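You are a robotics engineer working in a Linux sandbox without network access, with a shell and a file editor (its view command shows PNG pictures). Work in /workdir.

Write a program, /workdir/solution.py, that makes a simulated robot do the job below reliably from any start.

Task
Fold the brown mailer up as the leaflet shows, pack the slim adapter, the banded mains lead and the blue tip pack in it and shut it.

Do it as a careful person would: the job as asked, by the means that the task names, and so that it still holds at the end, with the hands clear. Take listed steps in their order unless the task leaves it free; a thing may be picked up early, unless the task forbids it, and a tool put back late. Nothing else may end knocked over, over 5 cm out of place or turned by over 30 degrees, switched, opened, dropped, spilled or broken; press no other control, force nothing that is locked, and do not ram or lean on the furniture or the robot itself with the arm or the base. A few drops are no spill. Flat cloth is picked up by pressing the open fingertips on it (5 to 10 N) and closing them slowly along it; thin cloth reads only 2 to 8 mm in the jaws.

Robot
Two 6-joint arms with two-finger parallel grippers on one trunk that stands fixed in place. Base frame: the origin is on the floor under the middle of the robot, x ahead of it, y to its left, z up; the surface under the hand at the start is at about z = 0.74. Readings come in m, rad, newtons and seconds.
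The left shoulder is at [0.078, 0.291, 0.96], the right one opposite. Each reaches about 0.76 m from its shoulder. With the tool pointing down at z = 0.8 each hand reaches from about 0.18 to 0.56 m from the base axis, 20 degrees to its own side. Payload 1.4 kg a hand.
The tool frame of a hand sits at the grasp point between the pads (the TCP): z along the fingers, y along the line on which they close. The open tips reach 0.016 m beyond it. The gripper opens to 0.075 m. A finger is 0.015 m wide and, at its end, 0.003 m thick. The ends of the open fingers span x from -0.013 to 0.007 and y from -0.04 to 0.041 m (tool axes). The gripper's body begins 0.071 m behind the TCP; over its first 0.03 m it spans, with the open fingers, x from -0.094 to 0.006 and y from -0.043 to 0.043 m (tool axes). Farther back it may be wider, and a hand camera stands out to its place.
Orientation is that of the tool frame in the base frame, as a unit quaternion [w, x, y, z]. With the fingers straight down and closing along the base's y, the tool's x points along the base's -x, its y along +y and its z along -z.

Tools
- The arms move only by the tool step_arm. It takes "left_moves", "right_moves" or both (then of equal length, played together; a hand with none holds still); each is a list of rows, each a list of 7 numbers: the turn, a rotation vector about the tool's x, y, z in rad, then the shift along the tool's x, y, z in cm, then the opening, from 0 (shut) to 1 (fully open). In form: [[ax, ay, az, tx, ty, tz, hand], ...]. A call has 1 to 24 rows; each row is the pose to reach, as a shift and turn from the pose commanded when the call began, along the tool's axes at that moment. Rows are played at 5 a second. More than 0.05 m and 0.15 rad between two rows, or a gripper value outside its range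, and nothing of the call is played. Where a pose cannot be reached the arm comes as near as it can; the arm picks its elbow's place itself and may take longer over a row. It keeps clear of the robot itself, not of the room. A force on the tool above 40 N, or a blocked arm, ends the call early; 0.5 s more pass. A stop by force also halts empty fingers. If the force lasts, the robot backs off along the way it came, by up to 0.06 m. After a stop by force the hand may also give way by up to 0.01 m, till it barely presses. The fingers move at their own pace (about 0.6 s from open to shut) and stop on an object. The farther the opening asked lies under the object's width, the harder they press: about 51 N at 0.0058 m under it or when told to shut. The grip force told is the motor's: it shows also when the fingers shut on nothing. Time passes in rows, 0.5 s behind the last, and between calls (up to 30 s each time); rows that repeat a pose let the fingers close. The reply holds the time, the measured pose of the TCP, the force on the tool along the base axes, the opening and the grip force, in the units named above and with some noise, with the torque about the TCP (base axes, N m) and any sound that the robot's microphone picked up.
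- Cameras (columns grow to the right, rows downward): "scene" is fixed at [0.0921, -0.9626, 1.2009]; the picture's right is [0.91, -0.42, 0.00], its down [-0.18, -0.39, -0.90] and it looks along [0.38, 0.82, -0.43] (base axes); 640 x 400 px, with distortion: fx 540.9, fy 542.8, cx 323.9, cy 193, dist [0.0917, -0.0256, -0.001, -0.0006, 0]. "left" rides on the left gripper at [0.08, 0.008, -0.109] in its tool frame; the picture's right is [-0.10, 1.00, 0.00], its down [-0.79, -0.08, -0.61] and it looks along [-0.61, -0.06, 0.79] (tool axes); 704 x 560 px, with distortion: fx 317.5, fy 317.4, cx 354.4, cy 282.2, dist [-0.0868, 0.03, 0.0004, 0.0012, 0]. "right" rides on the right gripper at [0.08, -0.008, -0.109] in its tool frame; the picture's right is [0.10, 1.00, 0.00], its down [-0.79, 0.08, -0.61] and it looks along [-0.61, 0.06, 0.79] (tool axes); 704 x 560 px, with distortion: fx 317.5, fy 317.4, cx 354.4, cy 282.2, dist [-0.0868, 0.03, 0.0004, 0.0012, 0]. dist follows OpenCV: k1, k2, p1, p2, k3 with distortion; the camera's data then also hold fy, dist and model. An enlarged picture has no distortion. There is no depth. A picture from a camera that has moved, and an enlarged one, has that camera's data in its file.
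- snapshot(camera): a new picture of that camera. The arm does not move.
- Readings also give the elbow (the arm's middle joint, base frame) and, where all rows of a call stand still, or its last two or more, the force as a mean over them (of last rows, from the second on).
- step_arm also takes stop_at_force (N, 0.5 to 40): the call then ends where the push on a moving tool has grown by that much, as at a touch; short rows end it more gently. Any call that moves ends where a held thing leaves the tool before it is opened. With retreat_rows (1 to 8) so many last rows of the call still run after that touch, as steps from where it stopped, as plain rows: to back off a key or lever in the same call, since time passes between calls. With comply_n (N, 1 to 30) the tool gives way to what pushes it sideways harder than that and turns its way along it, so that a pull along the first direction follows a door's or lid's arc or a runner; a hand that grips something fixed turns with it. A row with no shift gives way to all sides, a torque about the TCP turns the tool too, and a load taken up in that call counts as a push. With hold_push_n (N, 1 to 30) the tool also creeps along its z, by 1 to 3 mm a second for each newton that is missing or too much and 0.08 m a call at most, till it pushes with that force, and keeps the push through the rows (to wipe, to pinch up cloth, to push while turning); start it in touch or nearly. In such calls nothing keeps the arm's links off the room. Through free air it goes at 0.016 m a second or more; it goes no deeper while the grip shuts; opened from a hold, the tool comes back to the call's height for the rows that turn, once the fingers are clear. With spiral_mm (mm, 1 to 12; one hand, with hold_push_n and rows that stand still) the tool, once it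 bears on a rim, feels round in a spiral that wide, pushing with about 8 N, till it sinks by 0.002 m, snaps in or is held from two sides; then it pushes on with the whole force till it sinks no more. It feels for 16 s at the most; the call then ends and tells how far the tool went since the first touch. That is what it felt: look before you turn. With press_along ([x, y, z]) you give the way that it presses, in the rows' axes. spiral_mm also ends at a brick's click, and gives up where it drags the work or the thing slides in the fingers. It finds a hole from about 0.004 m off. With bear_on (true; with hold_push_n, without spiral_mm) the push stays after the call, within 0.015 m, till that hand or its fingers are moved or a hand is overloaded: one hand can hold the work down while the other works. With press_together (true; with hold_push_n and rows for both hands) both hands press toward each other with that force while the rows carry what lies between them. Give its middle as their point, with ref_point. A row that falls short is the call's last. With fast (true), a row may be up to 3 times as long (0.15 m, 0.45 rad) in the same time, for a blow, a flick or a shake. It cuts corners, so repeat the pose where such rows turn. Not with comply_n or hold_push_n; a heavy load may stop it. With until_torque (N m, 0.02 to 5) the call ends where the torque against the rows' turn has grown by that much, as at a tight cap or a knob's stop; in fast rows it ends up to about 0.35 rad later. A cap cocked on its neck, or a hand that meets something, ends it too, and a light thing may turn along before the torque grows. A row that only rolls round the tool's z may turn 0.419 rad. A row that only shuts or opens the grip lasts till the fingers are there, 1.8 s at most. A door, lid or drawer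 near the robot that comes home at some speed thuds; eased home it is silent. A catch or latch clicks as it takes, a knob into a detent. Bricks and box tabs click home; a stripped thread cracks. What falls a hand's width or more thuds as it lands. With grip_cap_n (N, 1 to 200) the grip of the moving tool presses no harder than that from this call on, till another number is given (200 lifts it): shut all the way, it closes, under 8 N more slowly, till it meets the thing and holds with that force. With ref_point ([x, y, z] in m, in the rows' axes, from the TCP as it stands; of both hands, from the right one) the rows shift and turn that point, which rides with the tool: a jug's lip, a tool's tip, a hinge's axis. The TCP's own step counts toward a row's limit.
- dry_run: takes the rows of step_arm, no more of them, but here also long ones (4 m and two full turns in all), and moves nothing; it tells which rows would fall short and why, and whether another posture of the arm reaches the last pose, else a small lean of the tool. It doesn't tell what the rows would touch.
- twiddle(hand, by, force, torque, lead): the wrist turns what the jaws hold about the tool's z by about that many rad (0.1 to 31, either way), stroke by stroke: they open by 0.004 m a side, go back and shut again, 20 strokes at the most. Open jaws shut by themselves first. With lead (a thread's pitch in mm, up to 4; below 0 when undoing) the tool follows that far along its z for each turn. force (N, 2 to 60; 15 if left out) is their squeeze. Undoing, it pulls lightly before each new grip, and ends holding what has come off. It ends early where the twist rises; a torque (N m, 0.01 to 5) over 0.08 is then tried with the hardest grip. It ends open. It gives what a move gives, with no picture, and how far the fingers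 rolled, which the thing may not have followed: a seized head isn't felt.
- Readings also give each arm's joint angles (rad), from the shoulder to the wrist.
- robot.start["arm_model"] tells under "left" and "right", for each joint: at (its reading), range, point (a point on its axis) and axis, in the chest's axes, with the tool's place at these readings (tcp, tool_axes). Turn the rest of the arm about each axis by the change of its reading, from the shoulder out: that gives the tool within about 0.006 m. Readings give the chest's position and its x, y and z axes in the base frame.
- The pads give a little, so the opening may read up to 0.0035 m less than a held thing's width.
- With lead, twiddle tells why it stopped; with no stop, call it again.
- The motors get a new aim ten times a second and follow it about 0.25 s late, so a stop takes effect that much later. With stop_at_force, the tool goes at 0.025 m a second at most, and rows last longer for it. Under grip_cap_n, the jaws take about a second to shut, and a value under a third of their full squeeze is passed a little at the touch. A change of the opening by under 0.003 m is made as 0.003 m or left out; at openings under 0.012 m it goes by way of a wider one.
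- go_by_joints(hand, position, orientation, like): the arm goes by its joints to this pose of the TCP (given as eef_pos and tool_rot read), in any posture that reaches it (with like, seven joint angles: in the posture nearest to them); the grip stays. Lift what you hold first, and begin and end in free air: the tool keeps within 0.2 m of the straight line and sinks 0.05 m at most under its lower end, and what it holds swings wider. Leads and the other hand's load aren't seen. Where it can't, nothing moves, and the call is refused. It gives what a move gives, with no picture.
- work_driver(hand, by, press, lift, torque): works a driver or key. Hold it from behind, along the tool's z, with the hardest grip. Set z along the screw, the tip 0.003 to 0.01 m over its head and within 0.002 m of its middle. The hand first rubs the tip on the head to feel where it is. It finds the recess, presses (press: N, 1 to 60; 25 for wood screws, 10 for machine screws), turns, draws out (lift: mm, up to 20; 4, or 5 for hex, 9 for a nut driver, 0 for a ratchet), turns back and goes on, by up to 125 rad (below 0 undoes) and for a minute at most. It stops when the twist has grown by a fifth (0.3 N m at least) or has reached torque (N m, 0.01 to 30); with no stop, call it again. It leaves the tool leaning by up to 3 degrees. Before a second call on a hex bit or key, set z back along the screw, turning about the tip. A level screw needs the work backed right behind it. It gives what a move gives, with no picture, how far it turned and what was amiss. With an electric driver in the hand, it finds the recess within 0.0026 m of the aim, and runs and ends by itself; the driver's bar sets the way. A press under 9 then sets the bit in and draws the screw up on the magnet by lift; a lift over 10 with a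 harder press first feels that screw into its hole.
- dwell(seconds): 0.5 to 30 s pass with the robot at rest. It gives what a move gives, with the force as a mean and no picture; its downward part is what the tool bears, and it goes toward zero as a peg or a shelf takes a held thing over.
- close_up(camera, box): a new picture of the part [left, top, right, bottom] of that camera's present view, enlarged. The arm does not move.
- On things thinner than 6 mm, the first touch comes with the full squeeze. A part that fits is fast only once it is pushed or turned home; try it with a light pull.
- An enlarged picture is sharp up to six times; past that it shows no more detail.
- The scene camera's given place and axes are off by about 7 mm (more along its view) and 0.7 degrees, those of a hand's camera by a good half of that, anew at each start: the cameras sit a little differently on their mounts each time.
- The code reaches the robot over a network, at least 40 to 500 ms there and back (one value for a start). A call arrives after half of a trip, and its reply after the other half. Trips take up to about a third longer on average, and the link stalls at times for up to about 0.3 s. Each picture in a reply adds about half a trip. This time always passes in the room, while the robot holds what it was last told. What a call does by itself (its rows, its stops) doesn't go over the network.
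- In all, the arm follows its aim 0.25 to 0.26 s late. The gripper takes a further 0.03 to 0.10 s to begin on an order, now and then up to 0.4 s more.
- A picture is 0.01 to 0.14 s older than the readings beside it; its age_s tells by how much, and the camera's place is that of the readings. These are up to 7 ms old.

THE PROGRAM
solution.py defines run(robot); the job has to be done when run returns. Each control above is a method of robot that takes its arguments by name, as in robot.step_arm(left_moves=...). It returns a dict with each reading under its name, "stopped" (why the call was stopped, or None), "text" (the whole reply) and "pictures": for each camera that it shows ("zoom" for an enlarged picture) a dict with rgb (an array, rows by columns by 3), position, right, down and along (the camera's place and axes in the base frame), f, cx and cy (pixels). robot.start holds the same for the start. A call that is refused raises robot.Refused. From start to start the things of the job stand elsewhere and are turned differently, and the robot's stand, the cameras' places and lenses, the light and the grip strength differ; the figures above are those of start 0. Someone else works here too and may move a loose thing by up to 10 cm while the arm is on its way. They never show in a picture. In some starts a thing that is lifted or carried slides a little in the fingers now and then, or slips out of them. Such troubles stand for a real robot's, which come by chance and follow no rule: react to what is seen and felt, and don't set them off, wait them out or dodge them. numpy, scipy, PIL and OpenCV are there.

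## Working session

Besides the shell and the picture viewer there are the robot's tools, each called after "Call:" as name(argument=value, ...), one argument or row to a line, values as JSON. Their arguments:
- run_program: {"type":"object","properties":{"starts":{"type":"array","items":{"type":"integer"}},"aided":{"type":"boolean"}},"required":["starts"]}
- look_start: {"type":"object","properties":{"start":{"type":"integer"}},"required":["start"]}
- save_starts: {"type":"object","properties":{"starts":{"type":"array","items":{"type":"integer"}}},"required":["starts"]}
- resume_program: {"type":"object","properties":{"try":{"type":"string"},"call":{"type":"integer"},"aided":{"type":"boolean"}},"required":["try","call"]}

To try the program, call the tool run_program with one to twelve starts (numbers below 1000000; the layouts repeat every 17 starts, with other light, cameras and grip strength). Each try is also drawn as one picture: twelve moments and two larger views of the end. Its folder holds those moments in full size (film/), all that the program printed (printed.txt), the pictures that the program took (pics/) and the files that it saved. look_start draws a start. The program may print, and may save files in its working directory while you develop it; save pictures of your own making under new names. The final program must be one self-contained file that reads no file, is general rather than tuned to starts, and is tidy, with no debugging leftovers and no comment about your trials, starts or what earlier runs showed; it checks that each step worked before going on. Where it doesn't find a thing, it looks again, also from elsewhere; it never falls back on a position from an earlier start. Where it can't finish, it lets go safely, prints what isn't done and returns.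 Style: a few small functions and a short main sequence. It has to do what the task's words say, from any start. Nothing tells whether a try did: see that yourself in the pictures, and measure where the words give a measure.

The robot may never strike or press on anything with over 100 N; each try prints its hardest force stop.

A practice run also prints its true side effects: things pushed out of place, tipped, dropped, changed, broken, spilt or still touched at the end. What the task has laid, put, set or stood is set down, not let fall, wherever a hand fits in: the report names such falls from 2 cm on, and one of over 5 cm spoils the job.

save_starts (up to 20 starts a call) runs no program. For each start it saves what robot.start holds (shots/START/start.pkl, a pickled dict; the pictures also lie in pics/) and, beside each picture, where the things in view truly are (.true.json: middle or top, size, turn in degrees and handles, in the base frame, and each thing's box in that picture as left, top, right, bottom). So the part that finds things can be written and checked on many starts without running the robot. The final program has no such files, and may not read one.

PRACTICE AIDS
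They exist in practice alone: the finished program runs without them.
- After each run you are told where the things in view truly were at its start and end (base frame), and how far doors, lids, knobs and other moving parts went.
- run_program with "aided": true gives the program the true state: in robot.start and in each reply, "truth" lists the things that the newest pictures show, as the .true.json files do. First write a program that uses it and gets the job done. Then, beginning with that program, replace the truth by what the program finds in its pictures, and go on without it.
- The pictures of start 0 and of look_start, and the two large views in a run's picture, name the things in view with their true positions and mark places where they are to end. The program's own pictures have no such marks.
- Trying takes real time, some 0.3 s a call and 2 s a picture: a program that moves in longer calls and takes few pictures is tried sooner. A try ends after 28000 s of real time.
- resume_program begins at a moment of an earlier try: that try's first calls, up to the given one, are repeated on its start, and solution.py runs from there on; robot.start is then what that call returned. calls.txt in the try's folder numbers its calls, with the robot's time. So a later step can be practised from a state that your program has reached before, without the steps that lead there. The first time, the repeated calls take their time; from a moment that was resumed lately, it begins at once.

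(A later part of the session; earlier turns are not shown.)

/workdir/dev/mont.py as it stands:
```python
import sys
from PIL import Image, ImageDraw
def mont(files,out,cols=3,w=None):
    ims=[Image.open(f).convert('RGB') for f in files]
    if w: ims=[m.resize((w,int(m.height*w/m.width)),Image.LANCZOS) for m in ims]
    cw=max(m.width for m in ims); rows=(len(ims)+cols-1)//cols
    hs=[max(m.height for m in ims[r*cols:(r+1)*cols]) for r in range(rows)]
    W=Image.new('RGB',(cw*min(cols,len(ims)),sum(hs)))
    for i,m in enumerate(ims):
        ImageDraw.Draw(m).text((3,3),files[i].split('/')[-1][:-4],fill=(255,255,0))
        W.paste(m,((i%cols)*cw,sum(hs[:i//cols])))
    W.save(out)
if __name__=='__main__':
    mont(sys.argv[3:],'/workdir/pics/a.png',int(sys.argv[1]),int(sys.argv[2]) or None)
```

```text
truly, at the start (base frame, m): brown mailer middle [0.364, 0.13, 0.741], turned -119.0 degrees; slim adapter middle [0.307, 0.48, 0.753], turned -176.0 degrees; brown mailer inside top [0.367, 0.128, 0.743], turned -119.0 degrees; banded mains lead middle [0.466, 0.464, 0.749], turned 108.0 degrees; blue tip pack middle [0.368, -0.137, 0.749], turned 19.0 degrees; brown mailer right outer wall middle [0.297, 0.009, 0.741], turned to 0.0 degrees (shut 90.0, open 0.0); brown mailer right wall top middle [0.279, -0.023, 0.741], turned to 0.0 degrees (shut 90.0, open 0.0); brown mailer right front ear middle [0.217, 0.064, 0.741], turned to -0.0 degrees (shut 90.0, open 0.0); brown mailer right inner wall middle [0.261, -0.056, 0.741], turned to 0.0 degrees (shut 90.0, open 0.0); brown mailer left front ear middle [0.341, 0.289, 0.741], turned to -0.0 degrees (shut 90.0, open 0.0); brown mailer right back ear middle [0.386, -0.03, 0.741], turned to 0.0 degrees (shut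 90.0, open 0.0); brown mailer front wall middle [0.278, 0.177, 0.741], turned to 0.0 degrees (shut 90.0, open 0.0); brown mailer back wall middle [0.45, 0.082, 0.741], turned to -0.0 degrees (shut 90.0, open 0.0); brown mailer left inner wall middle [0.466, 0.315, 0.741], turned to 0.0 degrees (shut 90.0, open 0.0); brown mailer left wall top middle [0.448, 0.283, 0.741], turned to 0.0 degrees (shut 90.0, open 0.0); brown mailer left outer wall middle [0.43, 0.25, 0.741], turned to 0.0 degrees (shut 90.0, open 0.0)
truly, at the end (base frame, m): brown mailer right wall top middle [0.364, -0.024, 0.81], turned to 89.9 degrees (shut 90.0, open 0.0); brown mailer left wall top middle [0.36, 0.176, 0.81], turned to 86.6 degrees (shut 90.0, open 0.0); brown mailer right front ear middle [0.328, -0.025, 0.775], turned to 89.6 degrees (shut 90.0, open 0.0); brown mailer right outer wall middle [0.364, -0.027, 0.776], turned to 89.6 degrees (shut 90.0, open 0.0); brown mailer right lid wing middle [0.364, -0.014, 0.782], turned to 92.7 degrees (shut 90.0, open 0.0); brown mailer left front ear middle [0.324, 0.176, 0.775], turned to 89.6 degrees (shut 90.0, open 0.0); brown mailer right inner wall middle [0.364, -0.02, 0.776], turned to 89.5 degrees (shut 90.0, open 0.0); brown mailer left outer wall middle [0.36, 0.18, 0.776], turned to 89.6 degrees (shut 90.0, open 0.0); brown mailer left lid wing middle [0.361, 0.168, 0.782], turned to 91.7 degrees (shut 90.0, open 0.0); brown mailer left inner wall middle [0.36, 0.173, 0.776], turned to 92.8 degrees (shut 90.0, open 0.0); brown mailer lid middle [0.362, 0.076, 0.807], turned to 91.3 degrees (shut 90.0, open 0.0); brown mailer front wall middle [0.297, 0.075, 0.775], turned to 89.3 degrees (shut 90.0, open 0.0); brown mailer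 tuck flap middle [0.3, 0.075, 0.774], turned to 88.3 degrees (shut 90.0, open 0.0); brown mailer back wall middle [0.425, 0.078, 0.776], turned to 90.8 degrees (shut 90.0, open 0.0); leaflet middle [0.675, -0.308, 0.873], turned -86.0 degrees; tape measure middle [0.445, 0.625, 0.773], turned -20.0 degrees
truly, parts that move: brown mailer right outer wall turns from 90 (shut) to 0 (open) degrees: 0 at the start, -0.1 to 90.4 on the way, 89.6 at the end; brown mailer right wall top turns from 90 (shut) to 0 (open) degrees: 0 at the start, -0.9 to 99.4 on the way, 89.9 at the end; brown mailer right front ear turns from 90 (shut) to 0 (open) degrees: -0 at the start, -74.6 to 162.4 on the way, 89.6 at the end; brown mailer right inner wall turns from 90 (shut) to 0 (open) degrees: 0 at the start, 0 to 108.9 on the way, 89.5 at the end; brown mailer left front ear turns from 90 (shut) to 0 (open) degrees: -0 at the start, -74.6 to 165.1 on the way, 89.6 at the end; brown mailer right back ear turns from 90 (shut) to 0 (open) degrees: 0 at the start, -0.1 to 172 on the way, 89.6 at the end; brown mailer front wall turns from 90 (shut) to 0 (open) degrees: 0 at the start, 0 to 160.6 on the way, 89.3 at the end; brown mailer back wall turns from 90 (shut) to 0 (open) degrees: -0 at the start, -0.1 to 91.1 on the way, 90.8 at the end
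The mailer is folded, packed and shut.

start 67: the program ran to its end; ended at 931 s after 530 calls; force stops 1, the hardest at 40 N; side effects: none; picture: runs/149_start67/film.png
truly, at the start (base frame, m): brown mailer middle [0.239, 0.024, 0.741], turned -89.0 degrees; slim adapter middle [0.406, 0.391, 0.753], turned 133.0 degrees; brown mailer inside top [0.243, 0.024, 0.743], turned -89.0 degrees; banded mains lead middle [0.566, 0.18, 0.749], turned -178.0 degrees; blue tip pack middle [0.362, -0.246, 0.749], turned 77.0 degrees; brown mailer left back ear middle [0.333, 0.155, 0.741], turned to 0.0 degrees (shut 90.0, open 0.0); brown mailer left lid wing middle [0.432, 0.146, 0.741], turned to 0.0 degrees (shut 90.0, open 0.0); brown mailer left wall top middle [0.235, 0.199, 0.741], turned to 0.0 degrees (shut 90.0, open 0.0); brown mailer left outer wall middle [0.236, 0.162, 0.741], turned to 0.0 degrees (shut 90.0, open 0.0); brown mailer left inner wall middle [0.235, 0.236, 0.741], turned to 0.0 degrees (shut 90.0, open 0.0); brown mailer right outer wall middle [0.242, -0.113, 0.741], turned to 0.0 degrees (shut 90.0, open 0.0); brown mailer right back ear middle [0.339, -0.103, 0.741], turned to 0.0 degrees (shut 90.0, open 0.0); brown mailer right wall top middle [0.243, -0.151, 0.741], turned to 0.0 degrees (shut 90.0, open 0.0); brown mailer back wall middle [0.337, 0.026, 0.741], turned to -0.0 degrees (shut 90.0, open 0.0); brown mailer right inner wall middle [0.244, -0.187, 0.741], turned to 0.0 degrees (shut 90.0, open 0.0); brown mailer right front ear middle [0.145, -0.107, 0.741], turned to -0.0 degrees (shut 90.0, open 0.0)
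truly, at the end (base frame, m): brown mailer right wall top middle [0.379, -0.077, 0.81], turned to 88.7 degrees (shut 90.0, open 0.0); brown mailer left wall top middle [0.381, 0.123, 0.81], turned to 89.8 degrees (shut 90.0, open 0.0); brown mailer right front ear middle [0.343, -0.077, 0.775], turned to 89.6 degrees (shut 90.0, open 0.0); brown mailer left front ear middle [0.345, 0.123, 0.775], turned to 89.6 degrees (shut 90.0, open 0.0); brown mailer right outer wall middle [0.379, -0.081, 0.776], turned to 89.6 degrees (shut 90.0, open 0.0); brown mailer right lid wing middle [0.38, -0.068, 0.782], turned to 94.0 degrees (shut 90.0, open 0.0); brown mailer left outer wall middle [0.381, 0.126, 0.776], turned to 89.6 degrees (shut 90.0, open 0.0); brown mailer left lid wing middle [0.382, 0.113, 0.782], turned to 93.8 degrees (shut 90.0, open 0.0); brown mailer right inner wall middle [0.379, -0.074, 0.776], turned to 90.7 degrees (shut 90.0, open 0.0); brown mailer left inner wall middle [0.381, 0.119, 0.776], turned to 89.6 degrees (shut 90.0, open 0.0); brown mailer lid middle [0.38, 0.023, 0.807], turned to 91.4 degrees (shut 90.0, open 0.0); brown mailer front wall middle [0.315, 0.023, 0.775], turned to 89.3 degrees (shut 90.0, open 0.0); brown mailer tuck flap middle [0.319, 0.023, 0.774], turned to 88.2 degrees (shut 90.0, open 0.0); brown mailer back wall middle [0.443, 0.022, 0.776], turned to 90.7 degrees (shut 90.0, open 0.0); leaflet middle [0.634, -0.388, 0.873], turned -92.0 degrees; sticky notes middle [0.59, 0.44, 0.765], turned -104.0 degrees
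truly, parts that move: brown mailer left back ear turns from 90 (shut) to 0 (open) degrees: 0 at the start, -0.1 to 172 on the way, 89.6 at the end; brown mailer left lid wing turns from 90 (shut) to 0 (open) degrees: 0 at the start, 0 to 172 on the way, 93.8 at the end; brown mailer left wall top turns from 90 (shut) to 0 (open) degrees: 0 at the start, -0.8 to 98.8 on the way, 89.8 at the end; brown mailer left outer wall turns from 90 (shut) to 0 (open) degrees: 0 at the start, -0.1 to 90.4 on the way, 89.6 at the end; brown mailer left inner wall turns from 90 (shut) to 0 (open) degrees: 0 at the start, 0 to 104 on the way, 89.6 at the end; brown mailer right outer wall turns from 90 (shut) to 0 (open) degrees: 0 at the start, -0.1 to 90.4 on the way, 89.6 at the end; brown mailer right back ear turns from 90 (shut) to 0 (open) degrees: 0 at the start, -0.1 to 172 on the way, 89.6 at the end; brown mailer right wall top turns from 90 (shut) to 0 (open) degrees: 0 at the start, -1 to 99 on the way, 88.7 at the end
prise_back_ear: stopped in row 6 (right hand): the force on the tool passed its limit at 40 N (the readings are from after the stop); the commanded pose is now the measured one
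The mailer is folded, packed and shut.

start 71: the program ran to its end; ended at 1053 s after 543 calls; force stops 1, the hardest at 40 N; side effects: none; picture: runs/149_start71/film.png
truly, at the start (base frame, m): brown mailer middle [0.364, 0.133, 0.741], turned -55.0 degrees; slim adapter middle [0.296, 0.535, 0.753], turned -3.0 degrees; brown mailer inside top [0.368, 0.135, 0.743], turned -55.0 degrees; banded mains lead middle [0.319, 0.426, 0.749], turned 30.0 degrees; blue tip pack middle [0.304, -0.165, 0.749], turned 117.0 degrees; brown mailer front wall middle [0.284, 0.077, 0.741], turned to 0.0 degrees (shut 90.0, open 0.0); brown mailer right front ear middle [0.358, -0.028, 0.741], turned to -0.0 degrees (shut 90.0, open 0.0); brown mailer left front ear middle [0.212, 0.183, 0.741], turned to -0.0 degrees (shut 90.0, open 0.0); brown mailer left wall top middle [0.265, 0.276, 0.741], turned to 0.0 degrees (shut 90.0, open 0.0); brown mailer left inner wall middle [0.244, 0.307, 0.741], turned to 0.0 degrees (shut 90.0, open 0.0); brown mailer left outer wall middle [0.286, 0.246, 0.741], turned to 0.0 degrees (shut 90.0, open 0.0); brown mailer left back ear middle [0.371, 0.294, 0.741], turned to 0.0 degrees (shut 90.0, open 0.0); brown mailer right outer wall middle [0.443, 0.02, 0.741], turned to 0.0 degrees (shut 90.0, open 0.0); brown mailer right wall top middle [0.464, -0.011, 0.741], turned to 0.0 degrees (shut 90.0, open 0.0); brown mailer back wall middle [0.445, 0.189, 0.741], turned to -0.0 degrees (shut 90.0, open 0.0); brown mailer left lid wing middle [0.458, 0.34, 0.741], turned to 0.0 degrees (shut 90.0, open 0.0)
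truly, at the end (base frame, m): brown mailer left wall top middle [0.365, 0.183, 0.81], turned to 89.7 degrees (shut 90.0, open 0.0); brown mailer right wall top middle [0.363, -0.017, 0.81], turned to 89.1 degrees (shut 90.0, open 0.0); brown mailer left front ear middle [0.329, 0.184, 0.775], turned to 89.6 degrees (shut 90.0, open 0.0); brown mailer left outer wall middle [0.365, 0.187, 0.776], turned to 89.6 degrees (shut 90.0, open 0.0); brown mailer left lid wing middle [0.365, 0.173, 0.782], turned to 94.2 degrees (shut 90.0, open 0.0); brown mailer right front ear middle [0.327, -0.017, 0.775], turned to 89.6 degrees (shut 90.0, open 0.0); brown mailer left inner wall middle [0.365, 0.18, 0.776], turned to 89.7 degrees (shut 90.0, open 0.0); brown mailer right outer wall middle [0.363, -0.02, 0.776], turned to 89.6 degrees (shut 90.0, open 0.0); brown mailer right lid wing middle [0.364, -0.007, 0.782], turned to 94.4 degrees (shut 90.0, open 0.0); brown mailer right inner wall middle [0.363, -0.013, 0.776], turned to 90.3 degrees (shut 90.0, open 0.0); brown mailer lid middle [0.364, 0.083, 0.807], turned to 91.3 degrees (shut 90.0, open 0.0); brown mailer front wall middle [0.299, 0.084, 0.775], turned to 89.3 degrees (shut 90.0, open 0.0); brown mailer tuck flap middle [0.302, 0.084, 0.774], turned to 88.3 degrees (shut 90.0, open 0.0); brown mailer back wall middle [0.427, 0.083, 0.776], turned to 90.8 degrees (shut 90.0, open 0.0); leaflet middle [0.582, -0.33, 0.873], turned -99.0 degrees; sticky notes middle [0.59, 0.49, 0.765], turned -104.0 degrees
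truly, parts that move: brown mailer front wall turns from 90 (shut) to 0 (open) degrees: 0 at the start, 0 to 160.9 on the way, 89.3 at the end; brown mailer right front ear turns from 90 (shut) to 0 (open) degrees: -0 at the start, -76.4 to 172 on the way, 89.6 at the end; brown mailer left front ear turns from 90 (shut) to 0 (open) degrees: -0 at the start, -76.4 to 162.3 on the way, 89.6 at the end; brown mailer left wall top turns from 90 (shut) to 0 (open) degrees: 0 at the start, -0.6 to 99.3 on the way, 89.7 at the end; brown mailer left inner wall turns from 90 (shut) to 0 (open) degrees: 0 at the start, 0 to 107.3 on the way, 89.7 at the end; brown mailer left outer wall turns from 90 (shut) to 0 (open) degrees: 0 at the start, -0.1 to 90.4 on the way, 89.6 at the end; brown mailer left back ear turns from 90 (shut) to 0 (open) degrees: 0 at the start, -0.1 to 172 on the way, 89.6 at the end; brown mailer right outer wall turns from 90 (shut) to 0 (open) degrees: 0 at the start, -0.1 to 90.4 on the way, 89.6 at the end
fold_back_ear: stopped in row 4 (right hand): the force on the tool passed its limit at 40 N (the readings are from after the stop); the commanded pose is now the measured one
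The mailer is folded, packed and shut.

start 73: the program ran to its end; ended at 982 s after 572 calls; force stops 0; side effects: none; picture: runs/149_start73/film.png
truly, at the start (base frame, m): brown mailer middle [0.426, -0.01, 0.741], turned -45.0 degrees; slim adapter middle [0.343, 0.263, 0.753], turned -17.0 degrees; brown mailer inside top [0.429, -0.007, 0.743], turned -45.0 degrees; banded mains lead middle [0.522, 0.371, 0.749], turned 173.0 degrees; blue tip pack middle [0.39, -0.286, 0.749], turned 1.0 degrees; brown mailer front wall middle [0.356, -0.079, 0.741], turned to 0.0 degrees (shut 90.0, open 0.0); brown mailer left back ear middle [0.404, 0.15, 0.741], turned to 0.0 degrees (shut 90.0, open 0.0); brown mailer left inner wall middle [0.277, 0.141, 0.741], turned to 0.0 degrees (shut 90.0, open 0.0); brown mailer left wall top middle [0.303, 0.115, 0.741], turned to 0.0 degrees (shut 90.0, open 0.0); brown mailer left outer wall middle [0.329, 0.088, 0.741], turned to 0.0 degrees (shut 90.0, open 0.0); brown mailer left front ear middle [0.266, 0.014, 0.741], turned to -0.0 degrees (shut 90.0, open 0.0); brown mailer left lid wing middle [0.482, 0.211, 0.741], turned to 0.0 degrees (shut 90.0, open 0.0); brown mailer right front ear middle [0.447, -0.17, 0.741], turned to -0.0 degrees (shut 90.0, open 0.0); brown mailer back wall middle [0.496, 0.059, 0.741], turned to -0.0 degrees (shut 90.0, open 0.0); brown mailer right outer wall middle [0.522, -0.108, 0.741], turned to 0.0 degrees (shut 90.0, open 0.0); brown mailer lid middle [0.564, 0.127, 0.741], turned to -0.0 degrees (shut 90.0, open 0.0)
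truly, at the end (base frame, m): brown mailer left wall top middle [0.404, 0.097, 0.809], turned to 91.6 degrees (shut 90.0, open 0.0); brown mailer right wall top middle [0.399, -0.103, 0.81], turned to 86.8 degrees (shut 90.0, open 0.0); brown mailer left front ear middle [0.368, 0.098, 0.775], turned to 89.6 degrees (shut 90.0, open 0.0); brown mailer right front ear middle [0.364, -0.102, 0.775], turned to 89.6 degrees (shut 90.0, open 0.0); brown mailer left outer wall middle [0.404, 0.101, 0.776], turned to 89.6 degrees (shut 90.0, open 0.0); brown mailer left lid wing middle [0.405, 0.087, 0.782], turned to 93.9 degrees (shut 90.0, open 0.0); brown mailer right outer wall middle [0.399, -0.106, 0.776], turned to 89.6 degrees (shut 90.0, open 0.0); brown mailer right lid wing middle [0.401, -0.093, 0.782], turned to 93.9 degrees (shut 90.0, open 0.0); brown mailer left inner wall middle [0.404, 0.093, 0.776], turned to 87.8 degrees (shut 90.0, open 0.0); brown mailer right inner wall middle [0.4, -0.099, 0.776], turned to 92.6 degrees (shut 90.0, open 0.0); brown mailer lid middle [0.402, -0.003, 0.807], turned to 91.5 degrees (shut 90.0, open 0.0); brown mailer front wall middle [0.337, -0.001, 0.775], turned to 89.3 degrees (shut 90.0, open 0.0); brown mailer tuck flap middle [0.341, -0.002, 0.774], turned to 88.1 degrees (shut 90.0, open 0.0); brown mailer back wall middle [0.465, -0.004, 0.776], turned to 90.7 degrees (shut 90.0, open 0.0); tape measure middle [0.495, 0.525, 0.773], turned -20.0 degrees; sticky notes middle [0.69, 0.39, 0.765], turned -104.0 degrees
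truly, parts that move: brown mailer front wall turns from 90 (shut) to 0 (open) degrees: 0 at the start, 0 to 161.1 on the way, 89.3 at the end; brown mailer left back ear turns from 90 (shut) to 0 (open) degrees: 0 at the start, -0.1 to 172 on the way, 89.6 at the end; brown mailer left inner wall turns from 90 (shut) to 0 (open) degrees: 0 at the start, 0 to 104.2 on the way, 87.8 at the end; brown mailer left wall top turns from 90 (shut) to 0 (open) degrees: 0 at the start, -0.9 to 99.1 on the way, 91.6 at the end; brown mailer left outer wall turns from 90 (shut) to 0 (open) degrees: 0 at the start, -0.1 to 90.4 on the way, 89.6 at the end; brown mailer left front ear turns from 90 (shut) to 0 (open) degrees: -0 at the start, -77.4 to 161.4 on the way, 89.6 at the end; brown mailer left lid wing turns from 90 (shut) to 0 (open) degrees: 0 at the start, 0 to 172 on the way, 93.9 at the end; brown mailer right front ear turns from 90 (shut) to 0 (open) degrees: -0 at the start, -77.4 to 160.5 on the way, 89.6 at the end
fold_side: left hand out of reach, approached as far as the arm can: row 1 (row 1: the arm can't take that pose from this posture; short by 0.0 m and 0.052 rad)
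The mailer is folded, packed and shut.

start 77: the program ran to its end; ended at 867 s after 519 calls; force stops 0; side effects: none; picture: runs/149_start77/film.png
truly, at the start (base frame, m): brown mailer middle [0.352, -0.076, 0.741], turned -104.0 degrees; slim adapter middle [0.37, 0.348, 0.753], turned -65.0 degrees; brown mailer inside top [0.356, -0.077, 0.743], turned -104.0 degrees; banded mains lead middle [0.645, 0.092, 0.749], turned 14.0 degrees; blue tip pack middle [0.432, -0.449, 0.749], turned -12.0 degrees; brown mailer right outer wall middle [0.319, -0.21, 0.741], turned to 0.0 degrees (shut 90.0, open 0.0); brown mailer right wall top middle [0.31, -0.246, 0.741], turned to 0.0 degrees (shut 90.0, open 0.0); brown mailer right back ear middle [0.415, -0.225, 0.741], turned to 0.0 degrees (shut 90.0, open 0.0); brown mailer right inner wall middle [0.301, -0.282, 0.741], turned to 0.0 degrees (shut 90.0, open 0.0); tape measure middle [0.495, 0.475, 0.773], turned -20.0 degrees; brown mailer right front ear middle [0.227, -0.178, 0.741], turned to -0.0 degrees (shut 90.0, open 0.0); brown mailer back wall middle [0.447, -0.1, 0.741], turned to -0.0 degrees (shut 90.0, open 0.0); brown mailer front wall middle [0.257, -0.053, 0.741], turned to 0.0 degrees (shut 90.0, open 0.0); brown mailer right lid wing middle [0.514, -0.237, 0.741], turned to 0.0 degrees (shut 90.0, open 0.0); brown mailer lid middle [0.541, -0.123, 0.741], turned to -0.0 degrees (shut 90.0, open 0.0); brown mailer left outer wall middle [0.385, 0.057, 0.741], turned to 0.0 degrees (shut 90.0, open 0.0)
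truly, at the end (base frame, m): brown mailer right wall top middle [0.394, -0.104, 0.81], turned to 88.9 degrees (shut 90.0, open 0.0); brown mailer left wall top middle [0.393, 0.096, 0.809], turned to 93.1 degrees (shut 90.0, open 0.0); brown mailer right front ear middle [0.359, -0.104, 0.775], turned to 89.6 degrees (shut 90.0, open 0.0); brown mailer left front ear middle [0.357, 0.096, 0.775], turned to 89.6 degrees (shut 90.0, open 0.0); brown mailer right outer wall middle [0.394, -0.107, 0.776], turned to 89.6 degrees (shut 90.0, open 0.0); brown mailer right lid wing middle [0.395, -0.094, 0.782], turned to 93.5 degrees (shut 90.0, open 0.0); brown mailer left outer wall middle [0.393, 0.1, 0.776], turned to 89.6 degrees (shut 90.0, open 0.0); brown mailer right inner wall middle [0.394, -0.1, 0.776], turned to 90.5 degrees (shut 90.0, open 0.0); brown mailer left lid wing middle [0.394, 0.086, 0.782], turned to 94.0 degrees (shut 90.0, open 0.0); brown mailer left inner wall middle [0.393, 0.093, 0.776], turned to 86.3 degrees (shut 90.0, open 0.0); brown mailer lid middle [0.395, -0.004, 0.807], turned to 91.5 degrees (shut 90.0, open 0.0); brown mailer front wall middle [0.329, -0.004, 0.775], turned to 89.3 degrees (shut 90.0, open 0.0); brown mailer tuck flap middle [0.333, -0.004, 0.774], turned to 88.1 degrees (shut 90.0, open 0.0); brown mailer back wall middle [0.457, -0.003, 0.776], turned to 90.6 degrees (shut 90.0, open 0.0); tape measure middle [0.495, 0.475, 0.773], turned -20.0 degrees; sticky notes middle [0.69, 0.34, 0.765], turned -104.0 degrees
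truly, parts that move: brown mailer right outer wall turns from 90 (shut) to 0 (open) degrees: 0 at the start, -0.1 to 90.4 on the way, 89.6 at the end; brown mailer right wall top turns from 90 (shut) to 0 (open) degrees: 0 at the start, -1.1 to 98.9 on the way, 88.9 at the end; brown mailer right back ear turns from 90 (shut) to 0 (open) degrees: 0 at the start, 0 to 172 on the way, 89.6 at the end; brown mailer right inner wall turns from 90 (shut) to 0 (open) degrees: 0 at the start, 0 to 110 on the way, 90.5 at the end; brown mailer right front ear turns from 90 (shut) to 0 (open) degrees: -0 at the start, -78 to 161.3 on the way, 89.6 at the end; brown mailer back wall turns from 90 (shut) to 0 (open) degrees: -0 at the start, -0.3 to 91.1 on the way, 90.6 at the end; brown mailer front wall turns from 90 (shut) to 0 (open) degrees: 0 at the start, 0 to 161.3 on the way, 89.3 at the end; brown mailer right lid wing turns from 90 (shut) to 0 (open) degrees: 0 at the start, 0 to 172 on the way, 93.5 at the end
The mailer is folded, packed and shut.

start 82: the program ran to its end; ended at 951 s after 590 calls; force stops 1, the hardest at 40 N; side effects: none; picture: runs/149_start82/film.png
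truly, at the start (base frame, m): brown mailer middle [0.412, 0.002, 0.741], turned -98.0 degrees; slim adapter middle [0.333, 0.317, 0.753], turned -158.0 degrees; brown mailer inside top [0.416, 0.001, 0.743], turned -98.0 degrees; banded mains lead middle [0.585, 0.225, 0.749], turned 165.0 degrees; blue tip pack middle [0.345, -0.379, 0.749], turned 79.0 degrees; brown mailer right wall top middle [0.389, -0.172, 0.741], turned to 0.0 degrees (shut 90.0, open 0.0); brown mailer right inner wall middle [0.384, -0.208, 0.741], turned to 0.0 degrees (shut 90.0, open 0.0); brown mailer right outer wall middle [0.394, -0.135, 0.741], turned to 0.0 degrees (shut 90.0, open 0.0); brown mailer right front ear middle [0.299, -0.113, 0.741], turned to -0.0 degrees (shut 90.0, open 0.0); brown mailer left front ear middle [0.333, 0.142, 0.741], turned to -0.0 degrees (shut 90.0, open 0.0); brown mailer right back ear middle [0.491, -0.139, 0.741], turned to 0.0 degrees (shut 90.0, open 0.0); brown mailer left outer wall middle [0.43, 0.138, 0.741], turned to 0.0 degrees (shut 90.0, open 0.0); brown mailer left wall top middle [0.436, 0.175, 0.741], turned to 0.0 degrees (shut 90.0, open 0.0); brown mailer front wall middle [0.315, 0.015, 0.741], turned to 0.0 degrees (shut 90.0, open 0.0); brown mailer left inner wall middle [0.44, 0.211, 0.741], turned to 0.0 degrees (shut 90.0, open 0.0); brown mailer back wall middle [0.509, -0.012, 0.741], turned to -0.0 degrees (shut 90.0, open 0.0)
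truly, at the end (base frame, m): brown mailer middle [0.381, -0.121, 0.741], turned -152.0 degrees; slim adapter middle [0.43, -0.103, 0.756], turned 119.0 degrees; brown mailer inside top [0.383, -0.124, 0.743], turned -152.0 degrees; banded mains lead middle [0.379, -0.121, 0.752], turned 119.0 degrees; blue tip pack middle [0.327, -0.133, 0.752], turned 117.0 degrees; brown mailer tuck flap middle [0.381, -0.121, 0.931], turned to 71.6 degrees (shut 90.0, open 0.0); brown mailer right lid wing middle [0.312, -0.184, 0.863], turned to 93.0 degrees (shut 90.0, open 0.0); brown mailer lid middle [0.404, -0.163, 0.87], turned to 16.9 degrees (shut 90.0, open 0.0); brown mailer right wall top middle [0.293, -0.168, 0.81], turned to 90.1 degrees (shut 90.0, open 0.0); brown mailer left lid wing middle [0.472, -0.098, 0.863], turned to 93.3 degrees (shut 90.0, open 0.0); brown mailer right inner wall middle [0.296, -0.167, 0.776], turned to 89.3 degrees (shut 90.0, open 0.0); brown mailer right outer wall middle [0.29, -0.17, 0.776], turned to 89.6 degrees (shut 90.0, open 0.0); brown mailer right front ear middle [0.276, -0.137, 0.774], turned to 89.6 degrees (shut 90.0, open 0.0); brown mailer back wall middle [0.411, -0.178, 0.776], turned to 89.0 degrees (shut 90.0, open 0.0); brown mailer front wall middle [0.35, -0.064, 0.775], turned to 89.6 degrees (shut 90.0, open 0.0); brown mailer left wall top middle [0.469, -0.073, 0.81], turned to 88.9 degrees (shut 90.0, open 0.0)
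truly, parts that move: brown mailer right wall top turns from 90 (shut) to 0 (open) degrees: 0 at the start, -1.1 to 99.3 on the way, 90.1 at the end; brown mailer right inner wall turns from 90 (shut) to 0 (open) degrees: 0 at the start, 0 to 110.4 on the way, 89.3 at the end; brown mailer right outer wall turns from 90 (shut) to 0 (open) degrees: 0 at the start, -0.1 to 90.4 on the way, 89.6 at the end; brown mailer right front ear turns from 90 (shut) to 0 (open) degrees: -0 at the start, -76.3 to 161.9 on the way, 89.6 at the end; brown mailer left front ear turns from 90 (shut) to 0 (open) degrees: -0 at the start, -76.3 to 163.7 on the way, 89.6 at the end; brown mailer right back ear turns from 90 (shut) to 0 (open) degrees: 0 at the start, 0 to 172 on the way, 89.6 at the end; brown mailer left outer wall turns from 90 (shut) to 0 (open) degrees: 0 at the start, -0.1 to 90.4 on the way, 89.6 at the end; brown mailer left wall top turns from 90 (shut) to 0 (open) degrees: 0 at the start, -0.8 to 98.8 on the way, 88.9 at the end
park: stopped in row 1 (left hand): the force on the tool passed its limit at 40 N (the readings are from after the stop); the commanded pose is now the measured one
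pack: stopped in row 1 (left hand): the held thing left the tool; the commanded pose is now the measured one
lower_lid: a place is out of the left hand's reach
lower_lid: a place is out of the left hand's reach
lower_lid: a place is out of the left hand's reach
lower_lid: a place is out of the left hand's reach
Stopped because the step "lower lid" would not work. The mailer is not shut.

start 85: the program ran to its end; ended at 962 s after 555 calls; force stops 0; side effects: none; picture: runs/149_start85/film.png
truly, at the start (base frame, m): brown mailer middle [0.366, -0.027, 0.741], turned -78.0 degrees; slim adapter middle [0.411, 0.278, 0.753], turned -7.0 degrees; brown mailer inside top [0.37, -0.026, 0.743], turned -78.0 degrees; banded mains lead middle [0.544, 0.354, 0.749], turned -165.0 degrees; blue tip pack middle [0.369, -0.336, 0.749], turned -59.0 degrees; brown mailer left inner wall middle [0.321, 0.18, 0.741], turned to 0.0 degrees (shut 90.0, open 0.0); brown mailer left wall top middle [0.328, 0.144, 0.741], turned to 0.0 degrees (shut 90.0, open 0.0); brown mailer left outer wall middle [0.336, 0.108, 0.741], turned to 0.0 degrees (shut 90.0, open 0.0); brown mailer front wall middle [0.27, -0.047, 0.741], turned to 0.0 degrees (shut 90.0, open 0.0); brown mailer left back ear middle [0.433, 0.12, 0.741], turned to 0.0 degrees (shut 90.0, open 0.0); brown mailer right front ear middle [0.299, -0.173, 0.741], turned to -0.0 degrees (shut 90.0, open 0.0); brown mailer left front ear middle [0.244, 0.079, 0.741], turned to -0.0 degrees (shut 90.0, open 0.0); brown mailer right outer wall middle [0.395, -0.161, 0.741], turned to 0.0 degrees (shut 90.0, open 0.0); brown mailer right wall top middle [0.403, -0.197, 0.741], turned to 0.0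 degrees (shut 90.0, open 0.0); brown mailer left lid wing middle [0.531, 0.13, 0.741], turned to 0.0 degrees (shut 90.0, open 0.0); brown mailer right inner wall middle [0.411, -0.233, 0.741], turned to 0.0 degrees (shut 90.0, open 0.0)
truly, at the end (base frame, m): brown mailer right wall top middle [0.397, -0.089, 0.81], turned to 89.0 degrees (shut 90.0, open 0.0); brown mailer left wall top middle [0.398, 0.111, 0.81], turned to 88.6 degrees (shut 90.0, open 0.0); brown mailer right front ear middle [0.361, -0.089, 0.775], turned to 89.6 degrees (shut 90.0, open 0.0); brown mailer right lid wing middle [0.398, -0.079, 0.782], turned to 94.2 degrees (shut 90.0, open 0.0); brown mailer right outer wall middle [0.397, -0.092, 0.776], turned to 89.6 degrees (shut 90.0, open 0.0); brown mailer right inner wall middle [0.397, -0.085, 0.776], turned to 90.4 degrees (shut 90.0, open 0.0); brown mailer left front ear middle [0.362, 0.111, 0.775], turned to 89.6 degrees (shut 90.0, open 0.0); brown mailer left outer wall middle [0.398, 0.115, 0.776], turned to 89.6 degrees (shut 90.0, open 0.0); brown mailer left lid wing middle [0.399, 0.101, 0.782], turned to 93.9 degrees (shut 90.0, open 0.0); brown mailer left inner wall middle [0.398, 0.107, 0.776], turned to 90.8 degrees (shut 90.0, open 0.0); brown mailer lid middle [0.398, 0.011, 0.807], turned to 91.5 degrees (shut 90.0, open 0.0); brown mailer front wall middle [0.333, 0.011, 0.775], turned to 89.3 degrees (shut 90.0, open 0.0); brown mailer tuck flap middle [0.336, 0.011, 0.774], turned to 88.1 degrees (shut 90.0, open 0.0); brown mailer back wall middle [0.461, 0.011, 0.776], turned to 90.6 degrees (shut 90.0, open 0.0); leaflet middle [0.605, -0.433, 0.873], turned -86.0 degrees; tape measure middle [0.495,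 0.525, 0.773], turned -20.0 degrees
truly, parts that move: brown mailer left inner wall turns from 90 (shut) to 0 (open) degrees: 0 at the start, 0 to 105.1 on the way, 90.8 at the end; brown mailer left wall top turns from 90 (shut) to 0 (open) degrees: 0 at the start, -0.9 to 99.1 on the way, 88.6 at the end; brown mailer left outer wall turns from 90 (shut) to 0 (open) degrees: 0 at the start, -0.1 to 90.4 on the way, 89.6 at the end; brown mailer front wall turns from 90 (shut) to 0 (open) degrees: 0 at the start, 0 to 160.8 on the way, 89.3 at the end; brown mailer left back ear turns from 90 (shut) to 0 (open) degrees: 0 at the start, 0 to 172 on the way, 89.6 at the end; brown mailer right front ear turns from 90 (shut) to 0 (open) degrees: -0 at the start, -75.8 to 164 on the way, 89.6 at the end; brown mailer left front ear turns from 90 (shut) to 0 (open) degrees: -0 at the start, -75.8 to 164.8 on the way, 89.6 at the end; brown mailer right outer wall turns from 90 (shut) to 0 (open) degrees: 0 at the start, -0.1 to 90.4 on the way, 89.6 at the end
The mailer is folded, packed and shut.
```

```bash
cd /workdir; ls runs/149_start59/pics | grep png | tail -42 | tr '\n' ' '; echo; ls runs/149_start82/pics | grep right.png | tail -16 | tr '\n' ' '; echo; tail -75 runs/149_start82/calls.txt | awk '{printf "%s:%s:%s ",$1,$2,substr($4,1,3)}'; P=runs/149_start59/pics; python3 dev/mont.py 4 420 $(ls $P/*left.png | tail -26 | head -12); cp pics/a.png pics/b.png;  P=runs/149_start82/pics; python3 dev/mont.py 4 420 $(ls $P/*right.png | tail -12)
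```

```text
472_left.png 473_right.png 477_left.png 479_left.png 484_left.png 486_left.png 489_left.png 490_right.png 492_left.png 493_right.png 498_left.png 500_left.png 503_left.png 504_right.png 506_left.png 507_right.png 513_left.png 515_left.png 518_left.png 519_right.png 521_left.png 522_right.png 527_left.png 529_left.png 532_left.png 533_right.png 536_left.png 537_right.png 543_left.png 545_left.png 548_left.png 549_right.png 551_left.png 552_right.png 558_left.png 561_left.png 564_left.png 565_right.png 567_left.png 568_right.png 574_left.png 576_left.png 
502_right.png 507_right.png 529_right.png 533_right.png 535_right.png 537_right.png 546_right.png 551_right.png 564_right.png 578_right.png 589_right.png 607_right.png 615_right.png 623_right.png 632_right.png 640_right.png 
516:834.8:ste 517:836.3:ste 518:837.7:ste 519:839.3:ste 520:840.5:ste 521:842.5:ste 522:844.4:ste 523:847.6:ste 524:847.7:sna 525:847.9:sna 526:852.5:ste 527:854.1:ste 528:855.9:ste 529:860.8:ste 530:862.4:ste 531:864.0:ste 532:865.9:ste 533:868.1:ste 534:871.7:ste 535:871.8:sna 536:872.0:sna 537:878.2:ste 538:879.5:ste 539:881.1:ste 540:882.5:ste 541:884.3:ste 542:886.0:ste 543:888.2:ste 544:889.8:ste 545:891.5:ste 546:893.1:ste 547:895.5:ste 548:896.8:ste 549:898.0:ste 550:899.6:ste 551:902.9:ste 552:903.0:sna 553:903.2:sna 554:906.0:ste 555:907.2:ste 556:908.9:ste 557:910.5:ste 558:912.0:ste 559:913.1:ste 560:913.2:sna 561:913.4:sna 562:915.9:ste 563:917.1:ste 564:918.7:ste 565:920.4:ste 566:921.8:ste 567:922.9:ste 568:923.0:sna 569:923.2:sna 570:925.4:ste 571:926.6:ste 572:928.2:ste 573:930.0:ste 574:931.4:ste 575:932.4:ste 576:932.5:sna 577:932.8:sna 578:935.2:ste 579:936.4:ste 580:938.0:ste 581:939.7:ste 582:941.1:ste 583:942.2:ste 584:942.3:sna 585:942.5:sna 586:944.9:ste 587:946.1:ste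 588:947.8:ste 589:949.6:ste 590:951.1:ste 
```

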